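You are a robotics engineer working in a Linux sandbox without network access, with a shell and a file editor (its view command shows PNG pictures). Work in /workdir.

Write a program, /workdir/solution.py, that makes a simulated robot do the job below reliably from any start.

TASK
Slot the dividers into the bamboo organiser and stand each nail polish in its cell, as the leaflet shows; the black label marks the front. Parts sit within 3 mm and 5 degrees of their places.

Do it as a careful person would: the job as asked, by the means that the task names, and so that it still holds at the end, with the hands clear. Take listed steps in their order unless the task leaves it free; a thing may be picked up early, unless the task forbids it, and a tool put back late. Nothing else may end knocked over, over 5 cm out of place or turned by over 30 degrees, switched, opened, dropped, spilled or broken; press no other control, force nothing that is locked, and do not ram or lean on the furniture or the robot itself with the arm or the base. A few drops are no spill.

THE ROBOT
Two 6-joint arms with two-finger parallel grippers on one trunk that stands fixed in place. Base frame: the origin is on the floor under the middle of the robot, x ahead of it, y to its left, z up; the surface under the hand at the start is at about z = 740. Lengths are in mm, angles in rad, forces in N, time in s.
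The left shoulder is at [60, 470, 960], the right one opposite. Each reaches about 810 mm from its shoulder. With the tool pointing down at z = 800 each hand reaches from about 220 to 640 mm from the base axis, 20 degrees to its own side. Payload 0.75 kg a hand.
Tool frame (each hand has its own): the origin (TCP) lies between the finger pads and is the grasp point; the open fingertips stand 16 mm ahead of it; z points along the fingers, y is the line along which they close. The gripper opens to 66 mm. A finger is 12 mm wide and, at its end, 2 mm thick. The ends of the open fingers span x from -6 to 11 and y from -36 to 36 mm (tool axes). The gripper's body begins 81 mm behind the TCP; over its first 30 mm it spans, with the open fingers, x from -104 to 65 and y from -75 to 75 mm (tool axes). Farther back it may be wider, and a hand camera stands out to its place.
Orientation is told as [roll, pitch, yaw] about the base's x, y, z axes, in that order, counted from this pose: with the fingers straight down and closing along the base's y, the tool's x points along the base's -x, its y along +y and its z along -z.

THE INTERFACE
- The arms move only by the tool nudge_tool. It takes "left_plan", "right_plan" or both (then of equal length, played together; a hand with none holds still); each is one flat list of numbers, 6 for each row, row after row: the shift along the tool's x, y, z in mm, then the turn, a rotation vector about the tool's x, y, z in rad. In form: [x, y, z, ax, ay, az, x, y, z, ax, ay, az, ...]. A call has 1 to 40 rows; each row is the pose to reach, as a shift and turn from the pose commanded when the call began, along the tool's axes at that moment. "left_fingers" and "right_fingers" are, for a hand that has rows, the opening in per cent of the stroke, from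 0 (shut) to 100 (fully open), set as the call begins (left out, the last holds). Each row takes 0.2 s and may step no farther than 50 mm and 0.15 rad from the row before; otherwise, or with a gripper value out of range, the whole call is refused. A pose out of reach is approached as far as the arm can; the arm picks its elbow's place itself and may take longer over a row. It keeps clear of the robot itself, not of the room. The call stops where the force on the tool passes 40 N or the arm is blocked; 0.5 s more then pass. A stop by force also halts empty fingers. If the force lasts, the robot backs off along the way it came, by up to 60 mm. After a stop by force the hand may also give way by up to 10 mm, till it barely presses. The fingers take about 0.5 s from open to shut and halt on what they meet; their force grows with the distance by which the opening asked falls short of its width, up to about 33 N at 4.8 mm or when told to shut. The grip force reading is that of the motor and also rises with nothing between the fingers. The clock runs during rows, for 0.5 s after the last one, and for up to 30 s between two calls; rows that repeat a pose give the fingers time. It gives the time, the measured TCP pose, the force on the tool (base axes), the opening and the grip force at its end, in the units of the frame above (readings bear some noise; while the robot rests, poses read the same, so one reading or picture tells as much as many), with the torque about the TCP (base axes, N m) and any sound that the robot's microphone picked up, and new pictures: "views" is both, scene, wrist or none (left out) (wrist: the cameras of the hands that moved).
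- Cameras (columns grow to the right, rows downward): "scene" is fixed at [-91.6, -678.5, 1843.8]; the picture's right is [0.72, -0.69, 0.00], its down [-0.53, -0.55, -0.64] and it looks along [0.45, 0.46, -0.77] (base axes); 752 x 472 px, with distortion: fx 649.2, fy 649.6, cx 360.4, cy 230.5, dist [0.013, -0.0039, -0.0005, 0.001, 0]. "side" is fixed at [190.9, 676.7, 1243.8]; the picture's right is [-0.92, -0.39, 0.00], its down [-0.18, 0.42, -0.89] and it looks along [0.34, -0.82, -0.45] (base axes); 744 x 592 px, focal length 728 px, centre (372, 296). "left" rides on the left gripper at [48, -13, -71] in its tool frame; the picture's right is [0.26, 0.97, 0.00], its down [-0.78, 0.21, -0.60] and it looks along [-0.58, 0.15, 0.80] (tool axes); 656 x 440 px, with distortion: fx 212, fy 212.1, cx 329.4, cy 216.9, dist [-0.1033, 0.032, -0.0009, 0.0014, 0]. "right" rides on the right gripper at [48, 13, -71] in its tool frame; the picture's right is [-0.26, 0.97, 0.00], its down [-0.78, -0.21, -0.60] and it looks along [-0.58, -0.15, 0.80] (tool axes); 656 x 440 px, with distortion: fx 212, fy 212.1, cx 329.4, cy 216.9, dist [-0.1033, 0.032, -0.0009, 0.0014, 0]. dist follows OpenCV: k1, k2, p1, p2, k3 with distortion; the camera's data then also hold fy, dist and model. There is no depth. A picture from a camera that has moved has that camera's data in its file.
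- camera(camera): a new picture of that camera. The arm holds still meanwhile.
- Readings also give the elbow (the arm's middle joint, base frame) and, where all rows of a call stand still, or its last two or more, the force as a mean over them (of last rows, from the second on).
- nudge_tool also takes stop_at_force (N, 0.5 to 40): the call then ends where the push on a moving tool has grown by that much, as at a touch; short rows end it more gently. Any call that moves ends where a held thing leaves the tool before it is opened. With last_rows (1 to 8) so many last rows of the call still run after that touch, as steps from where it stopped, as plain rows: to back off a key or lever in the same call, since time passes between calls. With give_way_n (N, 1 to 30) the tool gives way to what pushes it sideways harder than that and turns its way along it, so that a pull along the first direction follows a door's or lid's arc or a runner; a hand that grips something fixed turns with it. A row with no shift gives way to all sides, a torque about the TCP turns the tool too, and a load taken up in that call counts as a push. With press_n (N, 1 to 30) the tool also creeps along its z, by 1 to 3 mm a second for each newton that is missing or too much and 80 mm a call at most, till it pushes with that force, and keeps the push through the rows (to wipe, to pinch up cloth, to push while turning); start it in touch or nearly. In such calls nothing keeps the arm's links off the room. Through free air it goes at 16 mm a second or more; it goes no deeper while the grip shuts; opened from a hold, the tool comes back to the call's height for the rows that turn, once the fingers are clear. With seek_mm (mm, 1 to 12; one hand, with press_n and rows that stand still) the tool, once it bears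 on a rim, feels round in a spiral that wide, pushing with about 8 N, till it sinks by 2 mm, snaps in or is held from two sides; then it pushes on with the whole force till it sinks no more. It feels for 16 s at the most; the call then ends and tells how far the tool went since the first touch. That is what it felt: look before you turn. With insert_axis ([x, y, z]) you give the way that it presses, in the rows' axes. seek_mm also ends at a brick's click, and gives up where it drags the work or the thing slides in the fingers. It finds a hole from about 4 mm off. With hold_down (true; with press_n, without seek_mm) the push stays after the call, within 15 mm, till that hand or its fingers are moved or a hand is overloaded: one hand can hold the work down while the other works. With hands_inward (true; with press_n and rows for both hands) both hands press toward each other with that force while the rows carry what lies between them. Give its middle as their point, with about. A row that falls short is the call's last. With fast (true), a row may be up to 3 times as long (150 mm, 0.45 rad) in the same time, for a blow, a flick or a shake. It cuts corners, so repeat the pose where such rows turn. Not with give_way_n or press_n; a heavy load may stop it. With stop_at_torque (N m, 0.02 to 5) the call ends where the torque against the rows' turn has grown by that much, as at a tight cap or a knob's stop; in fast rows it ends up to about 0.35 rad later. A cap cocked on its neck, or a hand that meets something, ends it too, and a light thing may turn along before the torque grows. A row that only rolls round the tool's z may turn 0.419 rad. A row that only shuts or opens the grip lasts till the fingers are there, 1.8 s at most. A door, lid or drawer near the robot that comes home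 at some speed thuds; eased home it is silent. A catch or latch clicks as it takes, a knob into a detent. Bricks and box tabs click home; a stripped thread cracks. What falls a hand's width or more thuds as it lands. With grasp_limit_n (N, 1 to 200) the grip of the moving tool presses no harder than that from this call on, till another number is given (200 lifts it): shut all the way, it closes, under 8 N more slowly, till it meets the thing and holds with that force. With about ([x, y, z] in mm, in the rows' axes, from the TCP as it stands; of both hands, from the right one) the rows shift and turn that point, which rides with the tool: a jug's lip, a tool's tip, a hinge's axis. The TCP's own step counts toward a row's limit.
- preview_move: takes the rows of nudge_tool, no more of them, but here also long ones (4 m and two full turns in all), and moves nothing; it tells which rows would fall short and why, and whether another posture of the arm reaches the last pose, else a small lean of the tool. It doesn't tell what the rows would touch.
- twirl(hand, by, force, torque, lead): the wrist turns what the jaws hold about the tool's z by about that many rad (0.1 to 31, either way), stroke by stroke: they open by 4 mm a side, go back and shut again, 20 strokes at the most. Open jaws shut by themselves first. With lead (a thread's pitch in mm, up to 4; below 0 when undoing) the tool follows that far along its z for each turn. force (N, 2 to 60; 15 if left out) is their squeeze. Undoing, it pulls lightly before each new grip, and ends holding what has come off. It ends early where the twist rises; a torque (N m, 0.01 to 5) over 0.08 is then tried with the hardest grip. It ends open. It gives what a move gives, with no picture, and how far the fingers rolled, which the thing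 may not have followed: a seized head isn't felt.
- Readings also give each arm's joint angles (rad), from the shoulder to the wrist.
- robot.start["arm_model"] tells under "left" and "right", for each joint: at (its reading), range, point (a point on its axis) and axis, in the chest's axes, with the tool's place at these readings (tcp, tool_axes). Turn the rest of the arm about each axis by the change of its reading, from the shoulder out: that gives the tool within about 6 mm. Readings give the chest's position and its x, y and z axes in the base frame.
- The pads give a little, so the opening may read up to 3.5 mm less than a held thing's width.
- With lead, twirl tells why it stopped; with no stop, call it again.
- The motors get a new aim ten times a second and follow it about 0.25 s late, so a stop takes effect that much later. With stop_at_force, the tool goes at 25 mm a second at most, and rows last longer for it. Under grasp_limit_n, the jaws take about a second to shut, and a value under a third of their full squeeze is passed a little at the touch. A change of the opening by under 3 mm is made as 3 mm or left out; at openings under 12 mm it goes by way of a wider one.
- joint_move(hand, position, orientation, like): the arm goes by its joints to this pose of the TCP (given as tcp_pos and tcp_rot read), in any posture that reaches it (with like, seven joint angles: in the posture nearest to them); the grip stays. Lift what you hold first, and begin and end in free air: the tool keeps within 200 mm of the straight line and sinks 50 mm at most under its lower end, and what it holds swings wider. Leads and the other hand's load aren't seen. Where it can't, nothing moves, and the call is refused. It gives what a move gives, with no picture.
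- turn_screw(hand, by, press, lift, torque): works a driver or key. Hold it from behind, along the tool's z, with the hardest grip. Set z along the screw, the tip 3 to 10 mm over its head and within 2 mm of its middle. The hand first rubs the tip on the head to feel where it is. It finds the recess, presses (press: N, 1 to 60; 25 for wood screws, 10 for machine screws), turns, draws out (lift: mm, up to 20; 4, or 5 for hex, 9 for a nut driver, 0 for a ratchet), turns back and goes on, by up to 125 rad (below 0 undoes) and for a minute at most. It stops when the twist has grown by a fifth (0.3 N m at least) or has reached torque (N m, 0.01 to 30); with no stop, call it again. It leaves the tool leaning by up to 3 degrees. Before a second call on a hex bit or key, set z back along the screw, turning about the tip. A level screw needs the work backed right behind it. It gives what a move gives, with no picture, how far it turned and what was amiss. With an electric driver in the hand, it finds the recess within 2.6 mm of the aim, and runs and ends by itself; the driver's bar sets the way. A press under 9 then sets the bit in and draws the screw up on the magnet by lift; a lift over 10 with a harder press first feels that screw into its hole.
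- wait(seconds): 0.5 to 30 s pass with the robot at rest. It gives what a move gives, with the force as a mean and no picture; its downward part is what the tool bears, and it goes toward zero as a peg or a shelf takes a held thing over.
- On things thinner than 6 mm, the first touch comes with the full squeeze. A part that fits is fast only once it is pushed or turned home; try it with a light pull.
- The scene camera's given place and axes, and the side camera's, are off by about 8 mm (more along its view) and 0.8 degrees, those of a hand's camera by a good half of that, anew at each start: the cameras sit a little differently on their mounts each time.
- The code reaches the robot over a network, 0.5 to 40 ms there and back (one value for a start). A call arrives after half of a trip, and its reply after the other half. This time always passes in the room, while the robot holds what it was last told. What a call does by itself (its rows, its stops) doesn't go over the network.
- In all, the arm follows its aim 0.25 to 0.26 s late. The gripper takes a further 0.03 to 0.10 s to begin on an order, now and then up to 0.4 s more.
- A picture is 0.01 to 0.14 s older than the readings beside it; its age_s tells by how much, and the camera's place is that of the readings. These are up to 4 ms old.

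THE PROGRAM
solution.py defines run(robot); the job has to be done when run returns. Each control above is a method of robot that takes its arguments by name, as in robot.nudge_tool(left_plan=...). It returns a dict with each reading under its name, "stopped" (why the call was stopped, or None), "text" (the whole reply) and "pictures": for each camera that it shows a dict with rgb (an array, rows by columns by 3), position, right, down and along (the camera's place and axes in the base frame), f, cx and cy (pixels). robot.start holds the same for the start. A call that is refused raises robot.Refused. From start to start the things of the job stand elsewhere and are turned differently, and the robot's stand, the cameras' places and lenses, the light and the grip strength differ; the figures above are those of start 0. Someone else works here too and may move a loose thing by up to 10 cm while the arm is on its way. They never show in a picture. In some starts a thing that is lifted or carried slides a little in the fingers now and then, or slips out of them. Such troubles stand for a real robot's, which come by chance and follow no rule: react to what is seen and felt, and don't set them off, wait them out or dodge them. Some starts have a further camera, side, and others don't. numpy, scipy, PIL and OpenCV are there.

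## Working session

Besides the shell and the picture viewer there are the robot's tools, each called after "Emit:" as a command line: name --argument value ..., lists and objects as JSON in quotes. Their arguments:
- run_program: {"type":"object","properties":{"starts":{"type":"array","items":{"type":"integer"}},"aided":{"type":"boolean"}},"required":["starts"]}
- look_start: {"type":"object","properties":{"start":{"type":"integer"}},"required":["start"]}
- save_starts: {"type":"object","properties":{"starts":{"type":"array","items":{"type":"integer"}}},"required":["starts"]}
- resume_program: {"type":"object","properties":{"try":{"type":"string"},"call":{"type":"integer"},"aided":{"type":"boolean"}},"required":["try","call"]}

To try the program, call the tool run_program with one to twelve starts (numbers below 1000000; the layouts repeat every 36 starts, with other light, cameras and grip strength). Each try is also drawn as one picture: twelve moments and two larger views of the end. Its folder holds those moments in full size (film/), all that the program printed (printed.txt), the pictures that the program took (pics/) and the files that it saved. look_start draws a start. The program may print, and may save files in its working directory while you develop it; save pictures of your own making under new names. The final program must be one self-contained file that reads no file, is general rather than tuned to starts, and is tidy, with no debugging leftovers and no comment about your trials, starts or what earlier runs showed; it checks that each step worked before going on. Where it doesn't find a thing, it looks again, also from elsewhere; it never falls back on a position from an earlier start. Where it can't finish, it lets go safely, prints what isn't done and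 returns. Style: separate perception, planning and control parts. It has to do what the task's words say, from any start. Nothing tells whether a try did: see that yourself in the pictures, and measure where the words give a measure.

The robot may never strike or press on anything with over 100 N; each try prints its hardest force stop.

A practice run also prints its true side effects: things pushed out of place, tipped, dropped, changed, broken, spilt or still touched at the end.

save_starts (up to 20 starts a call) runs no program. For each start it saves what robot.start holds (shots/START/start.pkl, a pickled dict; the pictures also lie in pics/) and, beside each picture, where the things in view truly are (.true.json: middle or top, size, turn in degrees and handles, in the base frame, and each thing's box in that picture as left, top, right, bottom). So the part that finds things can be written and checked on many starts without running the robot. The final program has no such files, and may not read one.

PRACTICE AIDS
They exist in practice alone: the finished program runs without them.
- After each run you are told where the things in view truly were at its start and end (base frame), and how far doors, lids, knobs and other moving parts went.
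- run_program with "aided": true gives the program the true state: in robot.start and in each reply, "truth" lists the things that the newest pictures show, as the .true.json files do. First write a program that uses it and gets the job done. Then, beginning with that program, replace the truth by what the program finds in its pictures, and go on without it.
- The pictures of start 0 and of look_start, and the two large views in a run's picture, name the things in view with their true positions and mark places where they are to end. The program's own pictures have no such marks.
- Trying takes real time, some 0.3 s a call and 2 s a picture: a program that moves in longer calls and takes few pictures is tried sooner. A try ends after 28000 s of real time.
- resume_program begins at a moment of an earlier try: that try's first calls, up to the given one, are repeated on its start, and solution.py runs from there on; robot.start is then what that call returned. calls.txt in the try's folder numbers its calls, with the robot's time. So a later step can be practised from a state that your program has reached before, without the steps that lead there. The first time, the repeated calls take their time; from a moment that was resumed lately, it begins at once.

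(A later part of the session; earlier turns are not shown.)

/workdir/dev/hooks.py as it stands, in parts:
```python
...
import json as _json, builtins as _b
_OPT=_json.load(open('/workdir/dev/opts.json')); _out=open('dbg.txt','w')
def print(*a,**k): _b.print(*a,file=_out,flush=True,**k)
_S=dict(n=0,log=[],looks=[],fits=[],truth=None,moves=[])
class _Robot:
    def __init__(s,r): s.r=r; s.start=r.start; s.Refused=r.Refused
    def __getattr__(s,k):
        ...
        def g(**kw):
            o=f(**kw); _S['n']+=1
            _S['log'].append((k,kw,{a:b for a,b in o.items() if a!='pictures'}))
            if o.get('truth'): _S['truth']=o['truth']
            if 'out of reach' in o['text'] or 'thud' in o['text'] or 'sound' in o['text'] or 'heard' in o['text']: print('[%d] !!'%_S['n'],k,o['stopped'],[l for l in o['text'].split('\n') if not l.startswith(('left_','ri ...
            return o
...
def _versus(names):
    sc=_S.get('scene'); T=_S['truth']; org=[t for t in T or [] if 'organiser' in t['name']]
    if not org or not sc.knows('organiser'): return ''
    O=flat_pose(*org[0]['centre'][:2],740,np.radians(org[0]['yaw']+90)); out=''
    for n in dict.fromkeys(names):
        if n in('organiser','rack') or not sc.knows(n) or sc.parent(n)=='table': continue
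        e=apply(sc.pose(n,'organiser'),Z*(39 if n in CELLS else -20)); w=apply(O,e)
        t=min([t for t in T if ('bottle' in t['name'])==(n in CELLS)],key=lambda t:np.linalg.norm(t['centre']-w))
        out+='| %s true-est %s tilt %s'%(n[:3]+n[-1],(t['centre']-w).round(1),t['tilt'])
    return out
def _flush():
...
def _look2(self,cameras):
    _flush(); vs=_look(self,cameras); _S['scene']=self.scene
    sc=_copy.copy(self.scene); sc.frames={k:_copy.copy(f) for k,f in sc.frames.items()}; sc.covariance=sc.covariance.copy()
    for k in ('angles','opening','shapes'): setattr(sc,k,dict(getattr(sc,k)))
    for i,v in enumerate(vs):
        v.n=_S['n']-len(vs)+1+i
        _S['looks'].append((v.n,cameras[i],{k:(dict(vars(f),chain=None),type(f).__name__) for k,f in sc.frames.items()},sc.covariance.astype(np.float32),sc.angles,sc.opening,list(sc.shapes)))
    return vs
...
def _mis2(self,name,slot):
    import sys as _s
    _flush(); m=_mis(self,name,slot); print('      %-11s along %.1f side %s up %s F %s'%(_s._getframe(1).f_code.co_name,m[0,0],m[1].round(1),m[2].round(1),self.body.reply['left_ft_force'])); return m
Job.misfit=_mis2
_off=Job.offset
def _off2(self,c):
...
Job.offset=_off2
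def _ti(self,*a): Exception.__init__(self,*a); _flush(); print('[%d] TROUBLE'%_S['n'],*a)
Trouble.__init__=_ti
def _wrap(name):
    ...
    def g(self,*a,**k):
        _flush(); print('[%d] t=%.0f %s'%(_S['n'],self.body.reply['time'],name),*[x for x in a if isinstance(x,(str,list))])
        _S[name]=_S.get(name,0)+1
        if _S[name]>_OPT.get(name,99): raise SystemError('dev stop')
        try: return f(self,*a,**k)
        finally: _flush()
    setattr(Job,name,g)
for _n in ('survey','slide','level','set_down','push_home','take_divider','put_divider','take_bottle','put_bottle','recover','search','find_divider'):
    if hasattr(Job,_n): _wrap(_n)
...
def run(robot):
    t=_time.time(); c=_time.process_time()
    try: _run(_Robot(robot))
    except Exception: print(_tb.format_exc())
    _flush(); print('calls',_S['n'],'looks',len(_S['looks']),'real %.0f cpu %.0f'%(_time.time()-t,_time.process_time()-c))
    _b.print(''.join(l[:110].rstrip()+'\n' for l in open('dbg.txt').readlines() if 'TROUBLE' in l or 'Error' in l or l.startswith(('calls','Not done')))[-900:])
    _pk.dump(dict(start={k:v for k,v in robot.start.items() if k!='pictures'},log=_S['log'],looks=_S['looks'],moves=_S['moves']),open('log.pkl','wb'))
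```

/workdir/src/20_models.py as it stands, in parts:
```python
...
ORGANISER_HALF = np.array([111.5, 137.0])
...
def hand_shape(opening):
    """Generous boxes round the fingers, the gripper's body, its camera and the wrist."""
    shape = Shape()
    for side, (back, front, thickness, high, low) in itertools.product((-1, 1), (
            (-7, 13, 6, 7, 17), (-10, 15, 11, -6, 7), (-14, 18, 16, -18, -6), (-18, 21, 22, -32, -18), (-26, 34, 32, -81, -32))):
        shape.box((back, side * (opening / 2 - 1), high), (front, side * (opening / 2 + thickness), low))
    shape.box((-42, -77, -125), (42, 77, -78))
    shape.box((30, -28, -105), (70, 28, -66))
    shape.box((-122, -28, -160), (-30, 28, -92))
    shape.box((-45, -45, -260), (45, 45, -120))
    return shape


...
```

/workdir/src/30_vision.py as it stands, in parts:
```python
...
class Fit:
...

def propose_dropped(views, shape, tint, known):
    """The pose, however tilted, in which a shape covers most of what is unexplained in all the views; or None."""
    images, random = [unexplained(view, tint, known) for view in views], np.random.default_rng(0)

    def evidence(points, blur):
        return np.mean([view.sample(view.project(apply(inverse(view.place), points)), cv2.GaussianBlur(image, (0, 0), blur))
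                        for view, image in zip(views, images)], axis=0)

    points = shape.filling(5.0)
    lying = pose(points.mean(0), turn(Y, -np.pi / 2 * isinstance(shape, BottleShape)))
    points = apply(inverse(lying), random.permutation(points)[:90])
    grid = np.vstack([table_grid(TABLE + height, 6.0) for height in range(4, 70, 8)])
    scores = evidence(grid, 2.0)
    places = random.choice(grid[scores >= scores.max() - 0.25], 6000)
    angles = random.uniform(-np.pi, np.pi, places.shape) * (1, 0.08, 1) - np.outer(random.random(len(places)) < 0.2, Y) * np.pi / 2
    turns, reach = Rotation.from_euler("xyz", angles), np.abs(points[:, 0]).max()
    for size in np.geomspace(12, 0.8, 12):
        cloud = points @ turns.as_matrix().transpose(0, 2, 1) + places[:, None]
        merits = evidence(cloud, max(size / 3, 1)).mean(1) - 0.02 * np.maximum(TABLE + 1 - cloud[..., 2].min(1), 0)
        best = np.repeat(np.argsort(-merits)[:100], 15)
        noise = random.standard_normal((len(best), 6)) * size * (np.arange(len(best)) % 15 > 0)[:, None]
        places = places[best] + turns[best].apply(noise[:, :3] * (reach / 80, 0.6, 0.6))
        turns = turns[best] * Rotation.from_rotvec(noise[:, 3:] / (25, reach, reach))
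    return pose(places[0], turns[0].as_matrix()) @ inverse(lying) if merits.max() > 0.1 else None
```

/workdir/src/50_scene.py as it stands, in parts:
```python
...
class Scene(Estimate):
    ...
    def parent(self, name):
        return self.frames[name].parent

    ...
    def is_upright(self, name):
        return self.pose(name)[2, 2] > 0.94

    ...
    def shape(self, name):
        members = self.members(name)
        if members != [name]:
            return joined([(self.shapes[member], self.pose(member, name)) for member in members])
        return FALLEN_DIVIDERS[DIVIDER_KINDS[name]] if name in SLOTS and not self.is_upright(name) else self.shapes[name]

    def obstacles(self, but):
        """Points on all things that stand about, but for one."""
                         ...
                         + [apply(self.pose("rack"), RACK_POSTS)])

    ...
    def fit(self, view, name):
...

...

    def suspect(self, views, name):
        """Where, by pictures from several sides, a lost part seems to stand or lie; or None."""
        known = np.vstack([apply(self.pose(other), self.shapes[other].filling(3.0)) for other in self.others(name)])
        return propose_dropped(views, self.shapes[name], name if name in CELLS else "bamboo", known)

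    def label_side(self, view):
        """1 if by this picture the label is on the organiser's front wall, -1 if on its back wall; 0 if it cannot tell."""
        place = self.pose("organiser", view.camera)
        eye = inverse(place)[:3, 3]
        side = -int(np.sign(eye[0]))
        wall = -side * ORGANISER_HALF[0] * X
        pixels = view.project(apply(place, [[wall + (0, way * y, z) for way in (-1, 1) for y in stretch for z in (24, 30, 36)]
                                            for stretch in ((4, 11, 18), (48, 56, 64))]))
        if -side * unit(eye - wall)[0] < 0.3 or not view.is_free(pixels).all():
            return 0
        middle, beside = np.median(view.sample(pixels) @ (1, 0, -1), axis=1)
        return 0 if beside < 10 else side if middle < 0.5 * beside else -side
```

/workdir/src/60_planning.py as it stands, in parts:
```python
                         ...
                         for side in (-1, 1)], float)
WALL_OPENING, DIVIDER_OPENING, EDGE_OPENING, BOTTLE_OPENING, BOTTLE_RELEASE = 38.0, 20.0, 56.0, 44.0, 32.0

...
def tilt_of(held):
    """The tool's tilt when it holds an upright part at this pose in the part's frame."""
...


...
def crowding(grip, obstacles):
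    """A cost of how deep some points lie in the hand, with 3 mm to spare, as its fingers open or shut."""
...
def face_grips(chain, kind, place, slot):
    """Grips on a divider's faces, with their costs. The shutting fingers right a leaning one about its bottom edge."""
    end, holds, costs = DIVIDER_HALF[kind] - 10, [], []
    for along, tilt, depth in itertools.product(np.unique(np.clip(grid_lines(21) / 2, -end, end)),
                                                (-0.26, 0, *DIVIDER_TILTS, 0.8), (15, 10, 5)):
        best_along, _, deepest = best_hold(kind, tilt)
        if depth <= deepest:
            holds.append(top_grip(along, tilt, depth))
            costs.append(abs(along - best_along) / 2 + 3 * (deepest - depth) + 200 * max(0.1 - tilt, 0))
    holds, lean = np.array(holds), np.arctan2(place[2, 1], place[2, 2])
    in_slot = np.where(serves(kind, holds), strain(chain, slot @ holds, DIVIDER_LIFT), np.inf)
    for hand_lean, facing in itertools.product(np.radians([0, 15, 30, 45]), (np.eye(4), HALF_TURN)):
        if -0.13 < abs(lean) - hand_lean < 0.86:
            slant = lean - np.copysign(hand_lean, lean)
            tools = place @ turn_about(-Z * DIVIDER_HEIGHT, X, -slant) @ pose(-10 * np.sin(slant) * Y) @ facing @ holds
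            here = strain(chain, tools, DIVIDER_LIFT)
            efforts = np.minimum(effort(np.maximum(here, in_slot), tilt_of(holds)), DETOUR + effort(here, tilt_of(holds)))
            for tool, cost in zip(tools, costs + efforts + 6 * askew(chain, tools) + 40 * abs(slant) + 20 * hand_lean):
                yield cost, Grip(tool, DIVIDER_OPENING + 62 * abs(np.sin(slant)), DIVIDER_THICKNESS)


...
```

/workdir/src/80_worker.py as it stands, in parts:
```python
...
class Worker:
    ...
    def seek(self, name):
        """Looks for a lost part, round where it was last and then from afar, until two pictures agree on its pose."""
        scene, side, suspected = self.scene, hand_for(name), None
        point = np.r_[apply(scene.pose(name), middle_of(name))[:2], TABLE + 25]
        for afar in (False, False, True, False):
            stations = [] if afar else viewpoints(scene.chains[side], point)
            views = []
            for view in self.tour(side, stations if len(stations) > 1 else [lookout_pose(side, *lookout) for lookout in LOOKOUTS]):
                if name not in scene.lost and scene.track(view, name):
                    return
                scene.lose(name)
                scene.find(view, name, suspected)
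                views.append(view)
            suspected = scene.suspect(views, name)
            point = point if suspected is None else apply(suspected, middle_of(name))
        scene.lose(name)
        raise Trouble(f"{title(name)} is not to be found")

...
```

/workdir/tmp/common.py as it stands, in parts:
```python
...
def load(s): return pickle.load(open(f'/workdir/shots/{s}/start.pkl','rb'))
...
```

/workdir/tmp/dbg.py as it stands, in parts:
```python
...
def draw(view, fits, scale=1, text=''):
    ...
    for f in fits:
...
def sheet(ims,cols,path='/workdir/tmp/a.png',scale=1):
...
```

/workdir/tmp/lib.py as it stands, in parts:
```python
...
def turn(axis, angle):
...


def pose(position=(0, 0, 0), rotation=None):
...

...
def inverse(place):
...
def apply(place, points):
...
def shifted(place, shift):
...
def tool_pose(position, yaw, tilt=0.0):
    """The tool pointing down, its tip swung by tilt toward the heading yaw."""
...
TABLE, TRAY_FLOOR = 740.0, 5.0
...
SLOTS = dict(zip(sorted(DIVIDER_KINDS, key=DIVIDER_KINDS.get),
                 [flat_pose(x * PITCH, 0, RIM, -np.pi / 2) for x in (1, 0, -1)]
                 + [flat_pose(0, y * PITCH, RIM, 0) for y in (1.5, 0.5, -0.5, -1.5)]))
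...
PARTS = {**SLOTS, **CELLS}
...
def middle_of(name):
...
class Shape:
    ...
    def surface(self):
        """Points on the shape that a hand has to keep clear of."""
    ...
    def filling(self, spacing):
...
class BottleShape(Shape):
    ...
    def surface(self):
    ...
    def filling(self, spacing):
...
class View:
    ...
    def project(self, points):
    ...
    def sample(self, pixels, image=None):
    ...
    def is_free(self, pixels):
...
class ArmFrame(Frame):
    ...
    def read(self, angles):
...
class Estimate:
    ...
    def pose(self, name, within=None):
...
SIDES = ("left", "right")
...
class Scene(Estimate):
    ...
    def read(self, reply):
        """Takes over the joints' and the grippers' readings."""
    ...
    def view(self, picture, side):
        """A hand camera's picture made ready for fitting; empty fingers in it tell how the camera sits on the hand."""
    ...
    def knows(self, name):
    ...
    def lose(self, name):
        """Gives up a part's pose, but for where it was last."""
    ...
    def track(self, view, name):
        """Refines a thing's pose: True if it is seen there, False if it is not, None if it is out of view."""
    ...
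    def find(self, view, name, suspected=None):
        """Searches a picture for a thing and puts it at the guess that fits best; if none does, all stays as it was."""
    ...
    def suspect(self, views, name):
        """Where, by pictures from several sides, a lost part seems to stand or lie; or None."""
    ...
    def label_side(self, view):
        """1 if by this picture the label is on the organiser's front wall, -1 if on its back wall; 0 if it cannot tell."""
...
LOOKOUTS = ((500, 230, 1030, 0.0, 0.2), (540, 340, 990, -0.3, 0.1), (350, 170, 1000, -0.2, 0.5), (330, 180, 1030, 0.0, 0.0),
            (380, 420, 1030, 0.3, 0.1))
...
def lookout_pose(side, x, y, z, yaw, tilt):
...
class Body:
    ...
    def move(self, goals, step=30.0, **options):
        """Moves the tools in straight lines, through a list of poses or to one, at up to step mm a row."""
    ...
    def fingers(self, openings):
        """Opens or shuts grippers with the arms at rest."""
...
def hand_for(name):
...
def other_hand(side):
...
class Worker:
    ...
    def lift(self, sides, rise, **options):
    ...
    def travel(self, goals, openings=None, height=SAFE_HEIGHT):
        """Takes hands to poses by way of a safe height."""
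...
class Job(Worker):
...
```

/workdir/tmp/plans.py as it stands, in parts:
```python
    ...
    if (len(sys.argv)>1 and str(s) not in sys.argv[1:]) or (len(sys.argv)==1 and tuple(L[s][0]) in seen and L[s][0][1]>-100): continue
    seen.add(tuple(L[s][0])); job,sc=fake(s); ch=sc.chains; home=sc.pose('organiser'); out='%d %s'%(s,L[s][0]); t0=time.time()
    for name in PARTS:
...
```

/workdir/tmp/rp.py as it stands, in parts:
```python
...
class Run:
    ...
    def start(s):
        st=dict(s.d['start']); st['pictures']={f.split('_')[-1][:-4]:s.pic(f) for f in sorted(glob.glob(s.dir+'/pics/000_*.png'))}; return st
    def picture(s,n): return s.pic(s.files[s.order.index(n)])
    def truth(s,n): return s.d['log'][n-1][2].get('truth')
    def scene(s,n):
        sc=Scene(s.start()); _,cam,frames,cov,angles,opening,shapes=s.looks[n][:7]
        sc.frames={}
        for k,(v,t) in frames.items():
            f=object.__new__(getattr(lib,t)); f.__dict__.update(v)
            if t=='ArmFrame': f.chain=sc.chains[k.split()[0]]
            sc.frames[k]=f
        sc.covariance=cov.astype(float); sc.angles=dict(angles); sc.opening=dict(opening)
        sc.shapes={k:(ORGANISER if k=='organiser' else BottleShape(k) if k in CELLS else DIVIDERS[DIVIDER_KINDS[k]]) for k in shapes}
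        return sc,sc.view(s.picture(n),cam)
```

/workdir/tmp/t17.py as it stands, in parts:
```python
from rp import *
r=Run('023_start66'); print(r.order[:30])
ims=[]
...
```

```bash
cd /workdir && python - <<'E'
p='src/20_models.py'; s=open(p).read()
s=s.replace('''            (-7, 13, 6, 7, 17), (-10, 15, 11, -6, 7), (-14, 18, 16, -18, -6), (-18, 21, 22, -32, -18), (-26, 34, 32, -81, -32))):''','''            (-7, 13, 6, 7, 17), (-10, 15, 11, -6, 7), (-14, 18, 16, -18, -6), (-16, 19, 19, -25, -18), (-18, 21, 22, -32, -25),
            (-26, 34, 32, -81, -32))):''')
open(p,'w').write(s)
p='src/60_planning.py'; s=open(p).read()
s=s.replace("= 38.0, 20.0, 56.0, 44.0, 32.0","= 38.0, 19.0, 56.0, 44.0, 32.0").replace("3 * (deepest - depth) + 200 * max(0.1 - tilt, 0)","5 * (deepest - depth) + 200 * max(0.17 - tilt, 0)")
open(p,'w').write(s)
E
python build.py lib; cd tmp; python plans.py 0 1 2 3 9 13 26 31
cat > t24.py <<'E'
# label check on start pictures
from rp import *
for s in range(0,36,2):
    st=pickle.load(open('/workdir/shots/%d/start.pkl'%s,'rb')); sc=Scene(st); out=''
    for side in SIDES:
        v=sc.view(st['pictures'][side],side)
        if sc.knows('organiser') and sc.track(v,'organiser') or sc.find(v,'organiser'):
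            place=sc.pose('organiser',v.camera); wall=-ORGANISER_HALF[0]*X
            px=v.project(apply(place,[[wall+(0,w*y,z) for w in(-1,1) for y in st_ for z in (24,30,36)] for st_ in ((4,11,18),(48,56,64))]))
            out+=' %s %d %s %s'%(side,sc.label_side(v),np.median(v.sample(px)@(1,0,-1),axis=1).round(),v.is_free(px).all())
    print(s,sc.pose('organiser')[:2,3].round() if sc.knows('organiser') else None,out,flush=True)
E
python t24.py
```

```text
0 [540.0, -140.0] ->(328,-72,15) 15/-26/d15/c5 10/-0/d15/c5 10/-0/d15/c5 ->(296,-8,0) 25/-25/d15 10/-26/d15 10/-26/d15 10/-26/d15 25/a57>0 20/a37>0 20/a45>0 20/a10>0 20/a25>0 20/a36>0 20/a19>0 3s 3 3
1 [np.float64(590.0), np.float64(-90.0)] ->(328,-16,-10) 10/-26/d15/c5 10/-0/d15/c5 10/-0/d15/c5 15/-26/d15 10/-25/d15 10/-26/d15 20/-25/d15 25/a52>0 20/a33>0 20/a40>0 30/a6>0 20/a21>0 20/a31>0 20/a15>0 3s 3 3
2 [590.0, 60.0] ->(312,-8,-5) 10/0/d15/c5 10/0/d15/c5 10/-0/d15/c5 10/-25/d15 10/-26/d15 10/-26/d15 15/-25/d15 25/a38>0 20/a19>0 20/a23>0 42/a15/c23>0 20/a6>0 20/a26>0 30/a22>0 2s 3 3
3 [np.float64(540.0), np.float64(-40.0)] ->(328,-16,-10) 10/-0/d15/c5 10/0/d15/c5 10/-0/d15/c5 10/-26/d15 10/-26/d15 10/-25/d15 20/-25/d15 25/a46>0 20/a36>0 20/a42>0 20/a1>0 20/a23>0 20/a34>0 20/a9>0 2s 3 3
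9 [540.0, -140.0] ->(344,-72,30) 15/0/d15/c5 15/-0/d15/c5 15/-0/d15/c5 ->(352,-80,-35) 15/-25/d15 10/-26/d15 15/-26/d15 30/-26/d10 20/a46>0 20/a37>0 20/a45>0 20/a20>0 20/a25>0 20/a46>0 20/a29>0 3s 3 3
13 [590.0, -40.0] ->(328,-16,-10) 15/-0/d15/c5 10/-0/d15/c5 10/-0/d15/c5 15/-26/d15 10/-26/d15 10/-25/d15 20/-25/d15 25/a47>0 20/a28>0 20/a34>0 34/a8>0 20/a5>0 20/a36>0 20/a10>0 2s 3 3
26 [540.0, -140.0] ->(328,-88,20) 15/-26/d15/c5 15/0/d15/c5 15/-0/d15/c5 ->(368,-144,-65) 34/-26/d10 30/-25/d10 30/-26/d10 34/-26/d10 20/a46>0 20/a47>0 20/a45>0 20/a30>0 20/a35>0 20/a56>0 20/a49>0 3s 3 3
31 [540.0, -140.0] ->(344,-56,30) 15/-0/d15/c5 10/-0/d15/c5 10/-0/d15/c5 ->(296,-8,0) 20/-26/d15 10/-26/d15 10/-26/d15 10/-26/d15 25/a57>0 20/a37>0 20/a45>0 20/a10>0 20/a25>0 20/a36>0 20/a19>0 3s 3 3
[[np.True_, np.True_, np.True_, np.True_, np.True_], [np.True_, np.True_, np.True_, np.True_, np.True_]]
0 [ 537. -136.]  left 0 [16. 88.] False right 0 [12. 81.] True
2 [581.  47.]  left 0 [ 4. 31.] False
4 [534. -44.]  left 1 [13. 70.] True right 0 [ 6. 52.] False
6 [543. -42.]  left 0 [13. 73.] False right 0 [11. 69.] True
8 [534. -44.]  left 1 [ 7. 52.] True right 0 [8. 8.] False
10 [541. -37.]  left 0 [ 2. 54.] False right 0 [ 0. 40.] True
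12 [546. -40.]  left 0 [ 7. 57.] True right 0 [ 8. 58.] False
14 [540. -42.]  left 0 [15. 69.] False right 0 [ 8. 73.] False
16 [586. -32.]  right 0 [ 2. 25.] False
18 [543.  12.]  left 0 [ 7. 56.] True
20 [536.   8.]  left 0 [ 5. 56.] True right 0 [ 8. 75.] False
22 [541. -36.]  left 0 [ 8. 62.] True right 0 [ 3. 62.] False
24 [543.  13.]  left 0 [ 8. 54.] True right 0 [ 8. 62.] False
26 [ 535. -131.]  right 0 [10. 60.] True
28 [589.   7.]  left 0 [0. 5.] False
30 [537.  59.]  left 0 [13. 57.] True right 0 [ 2. 31.] False
32 [545. -33.]  left 0 [11. 57.] False right 1 [11. 64.] True
34 [539. -42.]  left 1 [13. 77.] True right 1 [ 7. 70.] True
```

```bash
cd /workdir && python - <<'E'
p='src/60_planning.py'; s=open(p).read()
s=s.replace("abs(along - best_along) / 2 + 5 *","abs(along - best_along) / 1.2 + 5 *")
open(p,'w').write(s)
p='src/50_scene.py'; s=open(p).read()
s=s.replace("[0] < 0.3 or not view.is_free","[0] < 0.2 or not view.is_free")
open(p,'w').write(s)
p='dev/hooks.py'; s=open(p).read()
s=s.replace('''_OPT=_json.load(open('/workdir/dev/opts.json')); _out''','''_OPT=_json.load(open('/workdir/dev/opts.json'))
if isinstance(_OPT,list):
    _k=int(open('/workdir/dev/counter').read()); open('/workdir/dev/counter','w').write(str(_k+1)); _OPT=_OPT[_k%len(_OPT)]
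_out''')
s=s.replace("            if o.get('truth'): _S['truth']=o['truth']","            if 'time' in o: _S['reply']=o\n            if o.get('truth'): _S['truth']=o['truth']")
s=s.replace("s.Refused=r.Refused","s.Refused=r.Refused; _S['reply']=r.start")
s=s.replace("self.body.reply[","_S['reply'][")
s=s.replace("sc.angles,sc.opening,list(sc.shapes)))","sc.angles,sc.opening,list(sc.shapes),set(sc.lost)))")
s=s.replace("if n in('organiser','rack') or not sc.knows(n) or sc.parent(n)=='table': continue","if n in('organiser','rack') or not sc.knows(n) or n in sc.lost or (sc.parent(n) in('table','rack') and sc.is_upright(n)): continue")
a=s.index("_off=Job.offset"); b=s.index("def _ti(")
s=s[:a]+'''_err=Job.error
def _err2(self,c):
    import sys as _s
    _flush(); m=_err(self,c)
    if m<20: print('      error %s %.1f'%(c,m),(self.scene.pose(c,'organiser')[:3,3]-PARTS[c][:3,3]).round(1))
    return m
Job.error=_err2
def _desc(p): return '%s z-axis %s x-axis %s'%(p[:3,3].round(),p[:3,2].round(2),p[:3,0].round(2))
_pg=plan_grip
def plan_grip(scene,chain,name):
    g=_pg(scene,chain,name); _flush()
    print('      grip',name,_desc(scene.pose(name)),None if g is None else 'open %.0f width %.0f crowd %.0f held %s tilt %.0f'%(g.opening,g.width,crowding(g,scene.obstacles(name)),(inverse(scene.pose(name))@g.tool)[:3,3].round(),np.degrees(tilt_of(inverse(scene.pose(name))@g.tool)))); return g
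_pr=plan_rest
def plan_rest(scene,side,outlines):
    r=_pr(scene,side,outlines); _flush(); print('      rest',None if r is None else _desc(r)); return r
_su=Scene.suspect
def _su2(self,views,name):
    r=_su(self,views,name); _flush(); print('      suspect',None if r is None else _desc(r)); return r
Scene.suspect=_su2
def _dropper(method):
    f=getattr(Job,method)
    def g(self,name,*a):
        d=_OPT.get('drop',{}).get(name)
        if d:
            frame,x,y,z,yaw,tilt,roll=d.pop(0); side=hand_for(name)
            base=np.eye(4) if frame=='base' else self.scene.pose(frame)
            T=base@pose((x,y,z),turn(Z,np.radians(yaw))@turn(X,np.radians(roll)))@tool_pose((0,0,0),0,np.radians(tilt))
            self.travel({side:shifted(T,Z*30),other_hand(side):lookout_pose(other_hand(side),*LOOKOUTS[-1])},height=TABLE+170); self.body.move({side:T})
            print('[%d] INJECTED DROP'%_S['n']); self.body.fingers({side:66}); self.lift([side],70); self.body.fingers({side:0})
        return f(self,name,*a)
    setattr(Job,method,g)
_dropper('hover'); _dropper('put_bottle')
_pa=Job.put_all
def _pa2(self,step,names,home=None):
    names=[n for n in names if n in _OPT.get('only',PARTS)]
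    if names: return _pa(self,step,names,home if 'only' not in _OPT else None)
Job.put_all=_pa2
'''+s[b:]
s=s.replace("for _n in ('survey','slide','level','set_down','push_home','take_divider','put_divider','take_bottle','put_bottle','recover','search','find_divider'):","for _n in ('survey','slide','set_down','push_home','take','hover','put_bottle','search','seek','inspect','withdraw'):")
s=s.replace("l.startswith(('calls','Not done')))[-900:])","'INJECT' in l or l.startswith(('calls','Stopped','The ')))[-1200:])")
s=s.replace("if isinstance(x,(str,list))])","if isinstance(x,str) or isinstance(x,list) and len(x)<4])")
open(p,'w').write(s)
p='tmp/rp.py'; s=open(p).read()
s=s.replace("        return sc,sc.view(","        sc.lost=set(s.looks[n][7]) if len(s.looks[n])>7 else set()\n        return sc,sc.view(")
open(p,'w').write(s)
E
echo 0 > dev/counter; echo '{}' > dev/opts.json; python build.py dev/hooks.py; cat > tmp/t25.py <<'E'
# single-divider share in the pick views
from rp import *
import re
for name in sys.argv[1:]:
    r=Run(name); order=list(SLOTS); k=-1; out=name
    for l in open(r.dir+'/dbg.txt'):
        if 'take_divider' in l: nm=' '.join(l.split()[3:5]); out+=' |'+nm[-1]
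        m=re.match(r'\s+\[(\d+)\] left : rack',l)
        if m and '|' in out:
            sc,v=r.scene(int(m.group(1))); sc.track(v,'rack'); f=sc.fit(v,nm); out+=' %.2f/%d'%(f.share,f.in_view)
    print(out,flush=True)
E
cd tmp; python t25.py 023_start47 023_start49 023_start51 023_start43
```

```text
023_start47 |2 0.93/228 0.96/257 |4 0.92/235 0.96/257 |6 0.93/235 0.96/256 |1 0.93/238 0.96/260 |3 0.95/242 0.97/259 |5 0.95/241 0.95/257 |7 0.93/225 0.95/239
023_start49 |2 0.96/225 0.97/249 |4 0.92/239 0.94/265 |6 0.90/239 0.92/266 |1 0.99/220 0.96/249 |3 0.94/233 0.95/266 |5 0.90/228 0.95/264 |7 0.91/206 0.94/235
023_start51 |2 0.98/197 0.96/233 |4 0.96/213 0.93/236 |6 0.97/203 0.91/241 |1 0.99/204 0.98/234 |3 0.97/215 0.97/234 |5 0.98/214 0.99/233 |7 0.96/188 0.92/199
023_start43 |2 0.96/207 0.95/265 |4 0.98/226 0.91/267 |6 0.96/228 0.93/268 |1 0.96/213 0.98/264 |3 0.98/229 0.98/264 |5 0.96/203 0.96/264 |7 0.96/196 0.94/234
```

```bash
cd /workdir && sed -n 38,60p runs/023_start66/dbg.txt | cut -c1-160; cat > tmp/t26.py <<'E'
from rp import *
import time
r=Run('023_start66'); name=sys.argv[1]; ns=[int(a) for a in sys.argv[2:]]
views=[]
for n in ns:
    sc,v=r.scene(n); sc.lose(name); sc.track(v,'organiser'); sc.track(v,'rack'); views.append(v)
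t=time.time(); w=sc.suspect(views,name); print(time.time()-t); print(w)
print([t for t in r.truth(ns[0]) if 'divider' in t['name'] and t['tilt']>5])
print(sc.find(v,name,w)); p=sc.pose(name); print(p,apply(p,middle_of(name)),sc.parent(name))
f=sc.fit(v,name); print(f.share,f.in_view)
g=plan_grip(sc,sc.chains['left'],name); print(g,crowding(g,sc.obstacles(name)),inverse(p)@g.tool)
ims=[]
for vv in views:
    im=draw(vv,[f] if vv is v else [],1.0)
    for q in vv.project(apply(inverse(vv.place)@w,sc.shapes[name].surface())): cv2.circle(im,tuple(int(c) for c in q),1,(0,255,0),-1)
    ims.append(im)
sheet(ims,2)
E
```

```text
   [47] right: orgr 0.80/487 s0.7 div2 0.91/162 s0.5 | div2 true-est [1.1 0.1 0.1] tilt 0
   [48] left : orgr 0.81/601 s0.8 div2 0.90/208 s0.6 | div2 true-est [1.1 0.1 0.1] tilt 0
      is_in_grooves along 0.3 side [-0.3  0.1] up [-40.  -40.2] F [2.2, -3.3, -5.1]
      is_seated   along 0.3 side [-0.3  0.1] up [-40.  -40.2] F [2.2, -3.3, -5.1]
[48] t=90 take_divider divider 4
   [50] left : rack 0.88/1210 s0.8 
   [52] left : rack 0.87/1165 s1.0 
[55] t=106 put_divider divider 4
[56] TROUBLE a long divider slipped out of the fingers
[56] t=109 recover
[59] t=113 find_divider divider 4
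   [61] left : div4 0.48/112 s0.9 
   [63] left : div4 0.02/269 s2.1 
[63] TROUBLE a long divider is lost
[63] t=120 recover
[63] t=120 find_divider divider 4
   [65] left : div4 0.46/113 s0.6 
   [67] left : div4 0.02/267 s2.5 
[67] TROUBLE a long divider is lost
[67] t=132 recover
[67] t=132 find_divider divider 4
   [69] left : div4 0.48/114 s0.6 
   [71] left : div4 0.03/273 s2.7 
```

```bash
cd /workdir/tmp && python t26.py "divider 4" 63 61
```

```text
0.35797929763793945
[[  0.94   0.32   0.09 821.48]
 [  0.16  -0.21  -0.96  95.32]
 [ -0.28   0.93  -0.25 773.45]
 [  0.     0.     0.     1.  ]]
[{'name': 'long divider', 'centre': [563.0, 372.0, 767.0], 'size': [257.0, 5.0, 40.0], 'yaw': -5.0, 'tilt': 60, 'foot_top_z': [755.0, 779.0]}, {'name': 'short divider', 'centre': [565.0, 392.0, 765.0], 'size': [206.0, 5.0, 40.0], 'yaw': -5.0, 'tilt': 6, 'foot_top_z': [745.0, 785.0]}]
False
[[  1.     0.1    0.01 559.37]
 [ -0.1    1.     0.   356.8 ]
 [ -0.    -0.     1.   849.11]
 [  0.     0.     0.     1.  ]] [559.26 356.72 829.11] table
0.5145631067961165 206
Grip(tool=array([[ -0.98,   0.1 ,   0.17, 562.74],
       [  0.09,   1.  ,  -0.02, 356.35],
       [ -0.17,   0.  ,  -0.99, 834.1 ],
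       [  0.  ,   0.  ,   0.  ,   1.  ]]), opening=np.float64(19.2569142262196), width=5.0) 0.0 [[ -0.98   0.     0.17   3.47]
 [  0.     1.     0.    -0.06]
 [ -0.17   0.    -0.98 -15.  ]
 [  0.     0.     0.     1.  ]]
```

View /workdir/tmp/a.png

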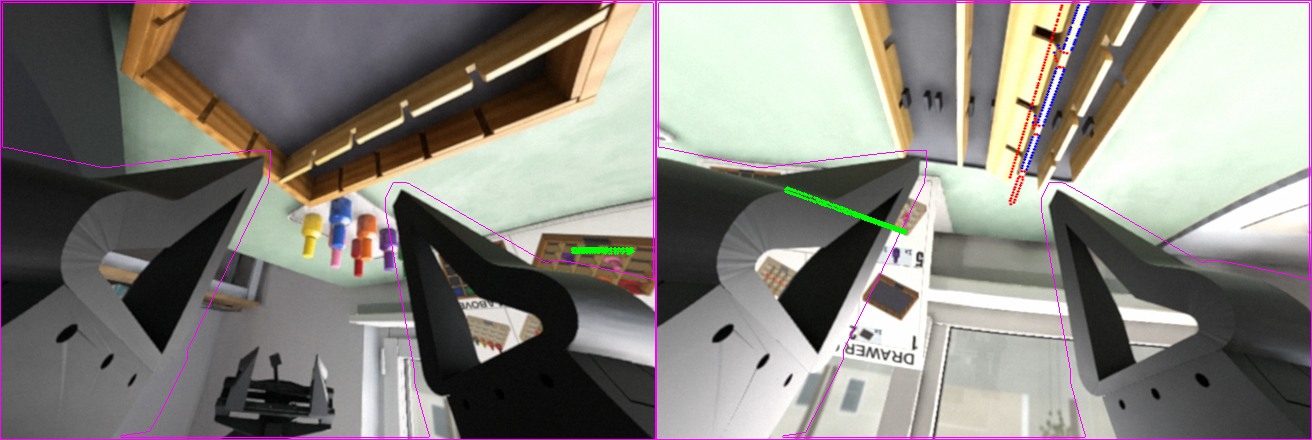

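```bash
cd /workdir && python - <<'E'
p='src/30_vision.py'; s=open(p).read()
s=s.replace('''def propose_dropped(views, shape, tint, known):
    """The pose, however tilted, in which a shape covers most of what is unexplained in all the views; or None."""''','''def propose_dropped(views, shape, tint, known, near):
    """The pose near a point, however tilted, in which a shape covers most of what is unexplained in all the views; or None."""''')
s=s.replace('''    points = shape.filling(5.0)
''','''    def remoteness(places):
        return np.minimum(np.linalg.norm((places - near)[..., :2], axis=-1) / 400, 0.7) ** 2

    points = shape.filling(5.0)
''')
s=s.replace("    scores = evidence(grid, 2.0)\n","    scores = evidence(grid, 2.0) - remoteness(grid)\n")
s=s.replace("merits = evidence(cloud, max(size / 3, 1)).mean(1) - 0.02 * np.maximum(TABLE + 1 - cloud[..., 2].min(1), 0)","sunk = np.maximum(TABLE + 1 - cloud[..., 2].min(1), 0)\n        merits = evidence(cloud, max(size / 3, 1)).mean(1) - 0.02 * sunk - remoteness(places)")
s=s.replace("if merits.max() > 0.1 else None","if merits.max() > 0 else None")
open(p,'w').write(s)
p='src/50_scene.py'; s=open(p).read()
s=s.replace("def suspect(self, views, name):","def suspect(self, views, name, near):").replace('''else "bamboo", known)''','''else "bamboo", known, near)''')
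open(p,'w').write(s)
p='src/80_worker.py'; s=open(p).read()
s=s.replace('''        point = np.r_[apply(scene.pose(name), middle_of(name))[:2], TABLE + 25]
''','''        point = last = np.r_[apply(scene.pose(name), middle_of(name))[:2], TABLE + 25]
''').replace("scene.suspect(views, name)","scene.suspect(views, name, last)")
open(p,'w').write(s)
p='dev/hooks.py'; s=open(p).read()
s=s.replace("def _su2(self,views,name):\n    r=_su(self,views,name)","def _su2(self,views,name,near):\n    r=_su(self,views,name,near)")
open(p,'w').write(s)
E
cat > dev/opts.json <<'E'
[{"only":["divider 2","divider 4","divider 6"],"seek":7,"drop":{"divider 2":[["base",330,300,810,20,10,25]],"divider 4":[["rack",0,10,100,0,10,20]],"divider 6":[["organiser",0,0,110,-50,10,10]]}},
 {"only":["red","orange","yellow"],"seek":7,"drop":{"red":[["base",350,-330,850,0,20,40]],"orange":[["base",420,-330,850,0,-20,-30]],"yellow":[["organiser",0,-40,120,40,50,30]]}}]
E
echo 0 > dev/counter; python build.py dev/hooks.py
```

```text
(no output)
```

Emit:
run_program --starts '[47,51]' --aided true

```text
start 47: the program ran to its end; ended at 249 s after 137 calls; force stops 0; side effects: none; picture: runs/024_start47/film.png
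truly, at the start (base frame, mm): long divider middle [555.0, 390.0, 765.0], turned -2.0 degrees; long divider middle [553.0, 324.0, 765.0], turned -2.0 degrees; long divider middle [551.0, 258.0, 765.0], turned -2.0 degrees; short divider middle [557.0, 423.0, 765.0], turned -2.0 degrees; short divider middle [554.0, 357.0, 765.0], turned -2.0 degrees; short divider middle [552.0, 291.0, 765.0], turned -2.0 degrees; short divider middle [550.0, 225.0, 765.0], turned -2.0 degrees; nail polish bottle middle [592.0, -287.0, 784.0], turned -90.0 degrees; nail polish bottle middle [528.0, -213.0, 784.0], turned -90.0 degrees; nail polish bottle middle [464.0, -287.0, 784.0], turned -90.0 degrees; nail polish bottle middle [656.0, -213.0, 784.0], turned -90.0 degrees; nail polish bottle middle [464.0, -213.0, 784.0], turned -90.0 degrees; nail polish bottle middle [528.0, -287.0, 784.0], turned -90.0 degrees; nail polish bottle middle [592.0, -213.0, 784.0], turned -90.0 degrees; divider tray middle [553.0, 324.0, 749.0], turned -92.0 degrees; bamboo organiser middle [540.0, 10.0, 763.0], turned -90.0 degrees
truly, at the end (base frame, mm): long divider middle [555.0, 390.0, 765.0], turned -2.0 degrees; long divider middle [553.0, 324.0, 765.0], turned -2.0 degrees; long divider middle [551.0, 258.0, 765.0], turned -2.0 degrees; short divider middle [557.0, 423.0, 765.0], turned -2.0 degrees; short divider middle [554.0, 357.0, 765.0], turned -2.0 degrees; short divider middle [552.0, 291.0, 765.0], turned -2.0 degrees; short divider middle [550.0, 225.0, 765.0], turned -2.0 degrees; nail polish bottle middle [398.0, 47.0, 785.0], turned -145.0 degrees; nail polish bottle middle [393.0, -2.0, 785.0], turned 15.0 degrees; nail polish bottle middle [390.0, -53.0, 785.0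], turned -95.0 degrees; nail polish bottle middle [656.0, -213.0, 784.0], turned -90.0 degrees; nail polish bottle middle [464.0, -213.0, 784.0], turned -90.0 degrees; nail polish bottle middle [528.0, -287.0, 784.0], turned -90.0 degrees; nail polish bottle middle [592.0, -213.0, 784.0], turned -90.0 degrees; divider tray middle [553.0, 324.0, 749.0], turned -92.0 degrees; white tray middle [560.0, -250.0, 745.0], turned -90.0 degrees
[37] INJECTED DROP
[40] TROUBLE the red bottle slipped out of the fingers
[73] INJECTED DROP
[76] TROUBLE the orange bottle slipped out of the fingers
[117] TROUBLE the right hand cannot reach [308. -87. 890.]
calls 137 looks 46 real 207 cpu 22

start 51: the program ran to its end; ended at 426 s after 238 calls; force stops 0; side effects: none; picture: runs/024_start51/film.png
truly, at the start (base frame, mm): long divider middle [611.0, 375.0, 765.0], turned 0.0 degrees; long divider middle [611.0, 309.0, 765.0], turned 0.0 degrees; long divider middle [611.0, 243.0, 765.0], turned 0.0 degrees; short divider middle [612.0, 408.0, 765.0], turned 0.0 degrees; short divider middle [611.0, 342.0, 765.0], turned 0.0 degrees; short divider middle [611.0, 276.0, 765.0], turned 0.0 degrees; short divider middle [611.0, 210.0, 765.0], turned 0.0 degrees; nail polish bottle middle [642.0, -287.0, 784.0], turned -90.0 degrees; nail polish bottle middle [578.0, -213.0, 784.0], turned -90.0 degrees; nail polish bottle middle [514.0, -287.0, 784.0], turned -90.0 degrees; nail polish bottle middle [706.0, -213.0, 784.0], turned -90.0 degrees; nail polish bottle middle [514.0, -213.0, 784.0], turned -90.0 degrees; nail polish bottle middle [578.0, -287.0, 784.0], turned -90.0 degrees; nail polish bottle middle [642.0, -213.0, 784.0], turned -90.0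 degrees; divider tray middle [611.0, 309.0, 749.0], turned -90.0 degrees; bamboo organiser middle [590.0, 10.0, 763.0], turned -90.0 degrees
truly, at the end (base frame, mm): long divider middle [611.0, 375.0, 765.0], turned 0.0 degrees; long divider middle [611.0, 309.0, 765.0], turned 0.0 degrees; long divider middle [319.0, 326.0, 742.0], turned 22.0 degrees; short divider middle [612.0, 408.0, 765.0], turned 0.0 degrees; short divider middle [611.0, 342.0, 765.0], turned 0.0 degrees; short divider middle [611.0, 276.0, 765.0], turned 0.0 degrees; short divider middle [611.0, 210.0, 765.0], turned 0.0 degrees; nail polish bottle middle [642.0, -287.0, 784.0], turned -90.0 degrees; nail polish bottle middle [578.0, -213.0, 784.0], turned -90.0 degrees; nail polish bottle middle [514.0, -287.0, 784.0], turned -90.0 degrees; nail polish bottle middle [706.0, -213.0, 784.0], turned -90.0 degrees; nail polish bottle middle [514.0, -213.0, 784.0], turned -90.0 degrees; nail polish bottle middle [578.0, -287.0, 784.0], turned -90.0 degrees; nail polish bottle middle [642.0, -213.0, 784.0], turned -90.0 degrees; white tray middle [610.0, -250.0, 745.0], turned -90.0 degrees; divider tray middle [611.0, 309.0, 749.0], turned -90.0 degrees
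[38] INJECTED DROP
[41] TROUBLE long divider 2 slipped out of the fingers
[70] TROUBLE long divider 2 is not to be found
[98] TROUBLE long divider 2 is not to be found
[126] TROUBLE long divider 2 is not to be found
[154] TROUBLE long divider 2 is not to be found
[182] TROUBLE long divider 2 is not to be found
[210] TROUBLE long divider 2 is not to be found
[238] TROUBLE long divider 2 is not to be found
    if _S[name]>_OPT.get(name,99): raise SystemError('dev stop')
SystemError: dev stop
calls 238 looks 114 real 348 cpu 64
```

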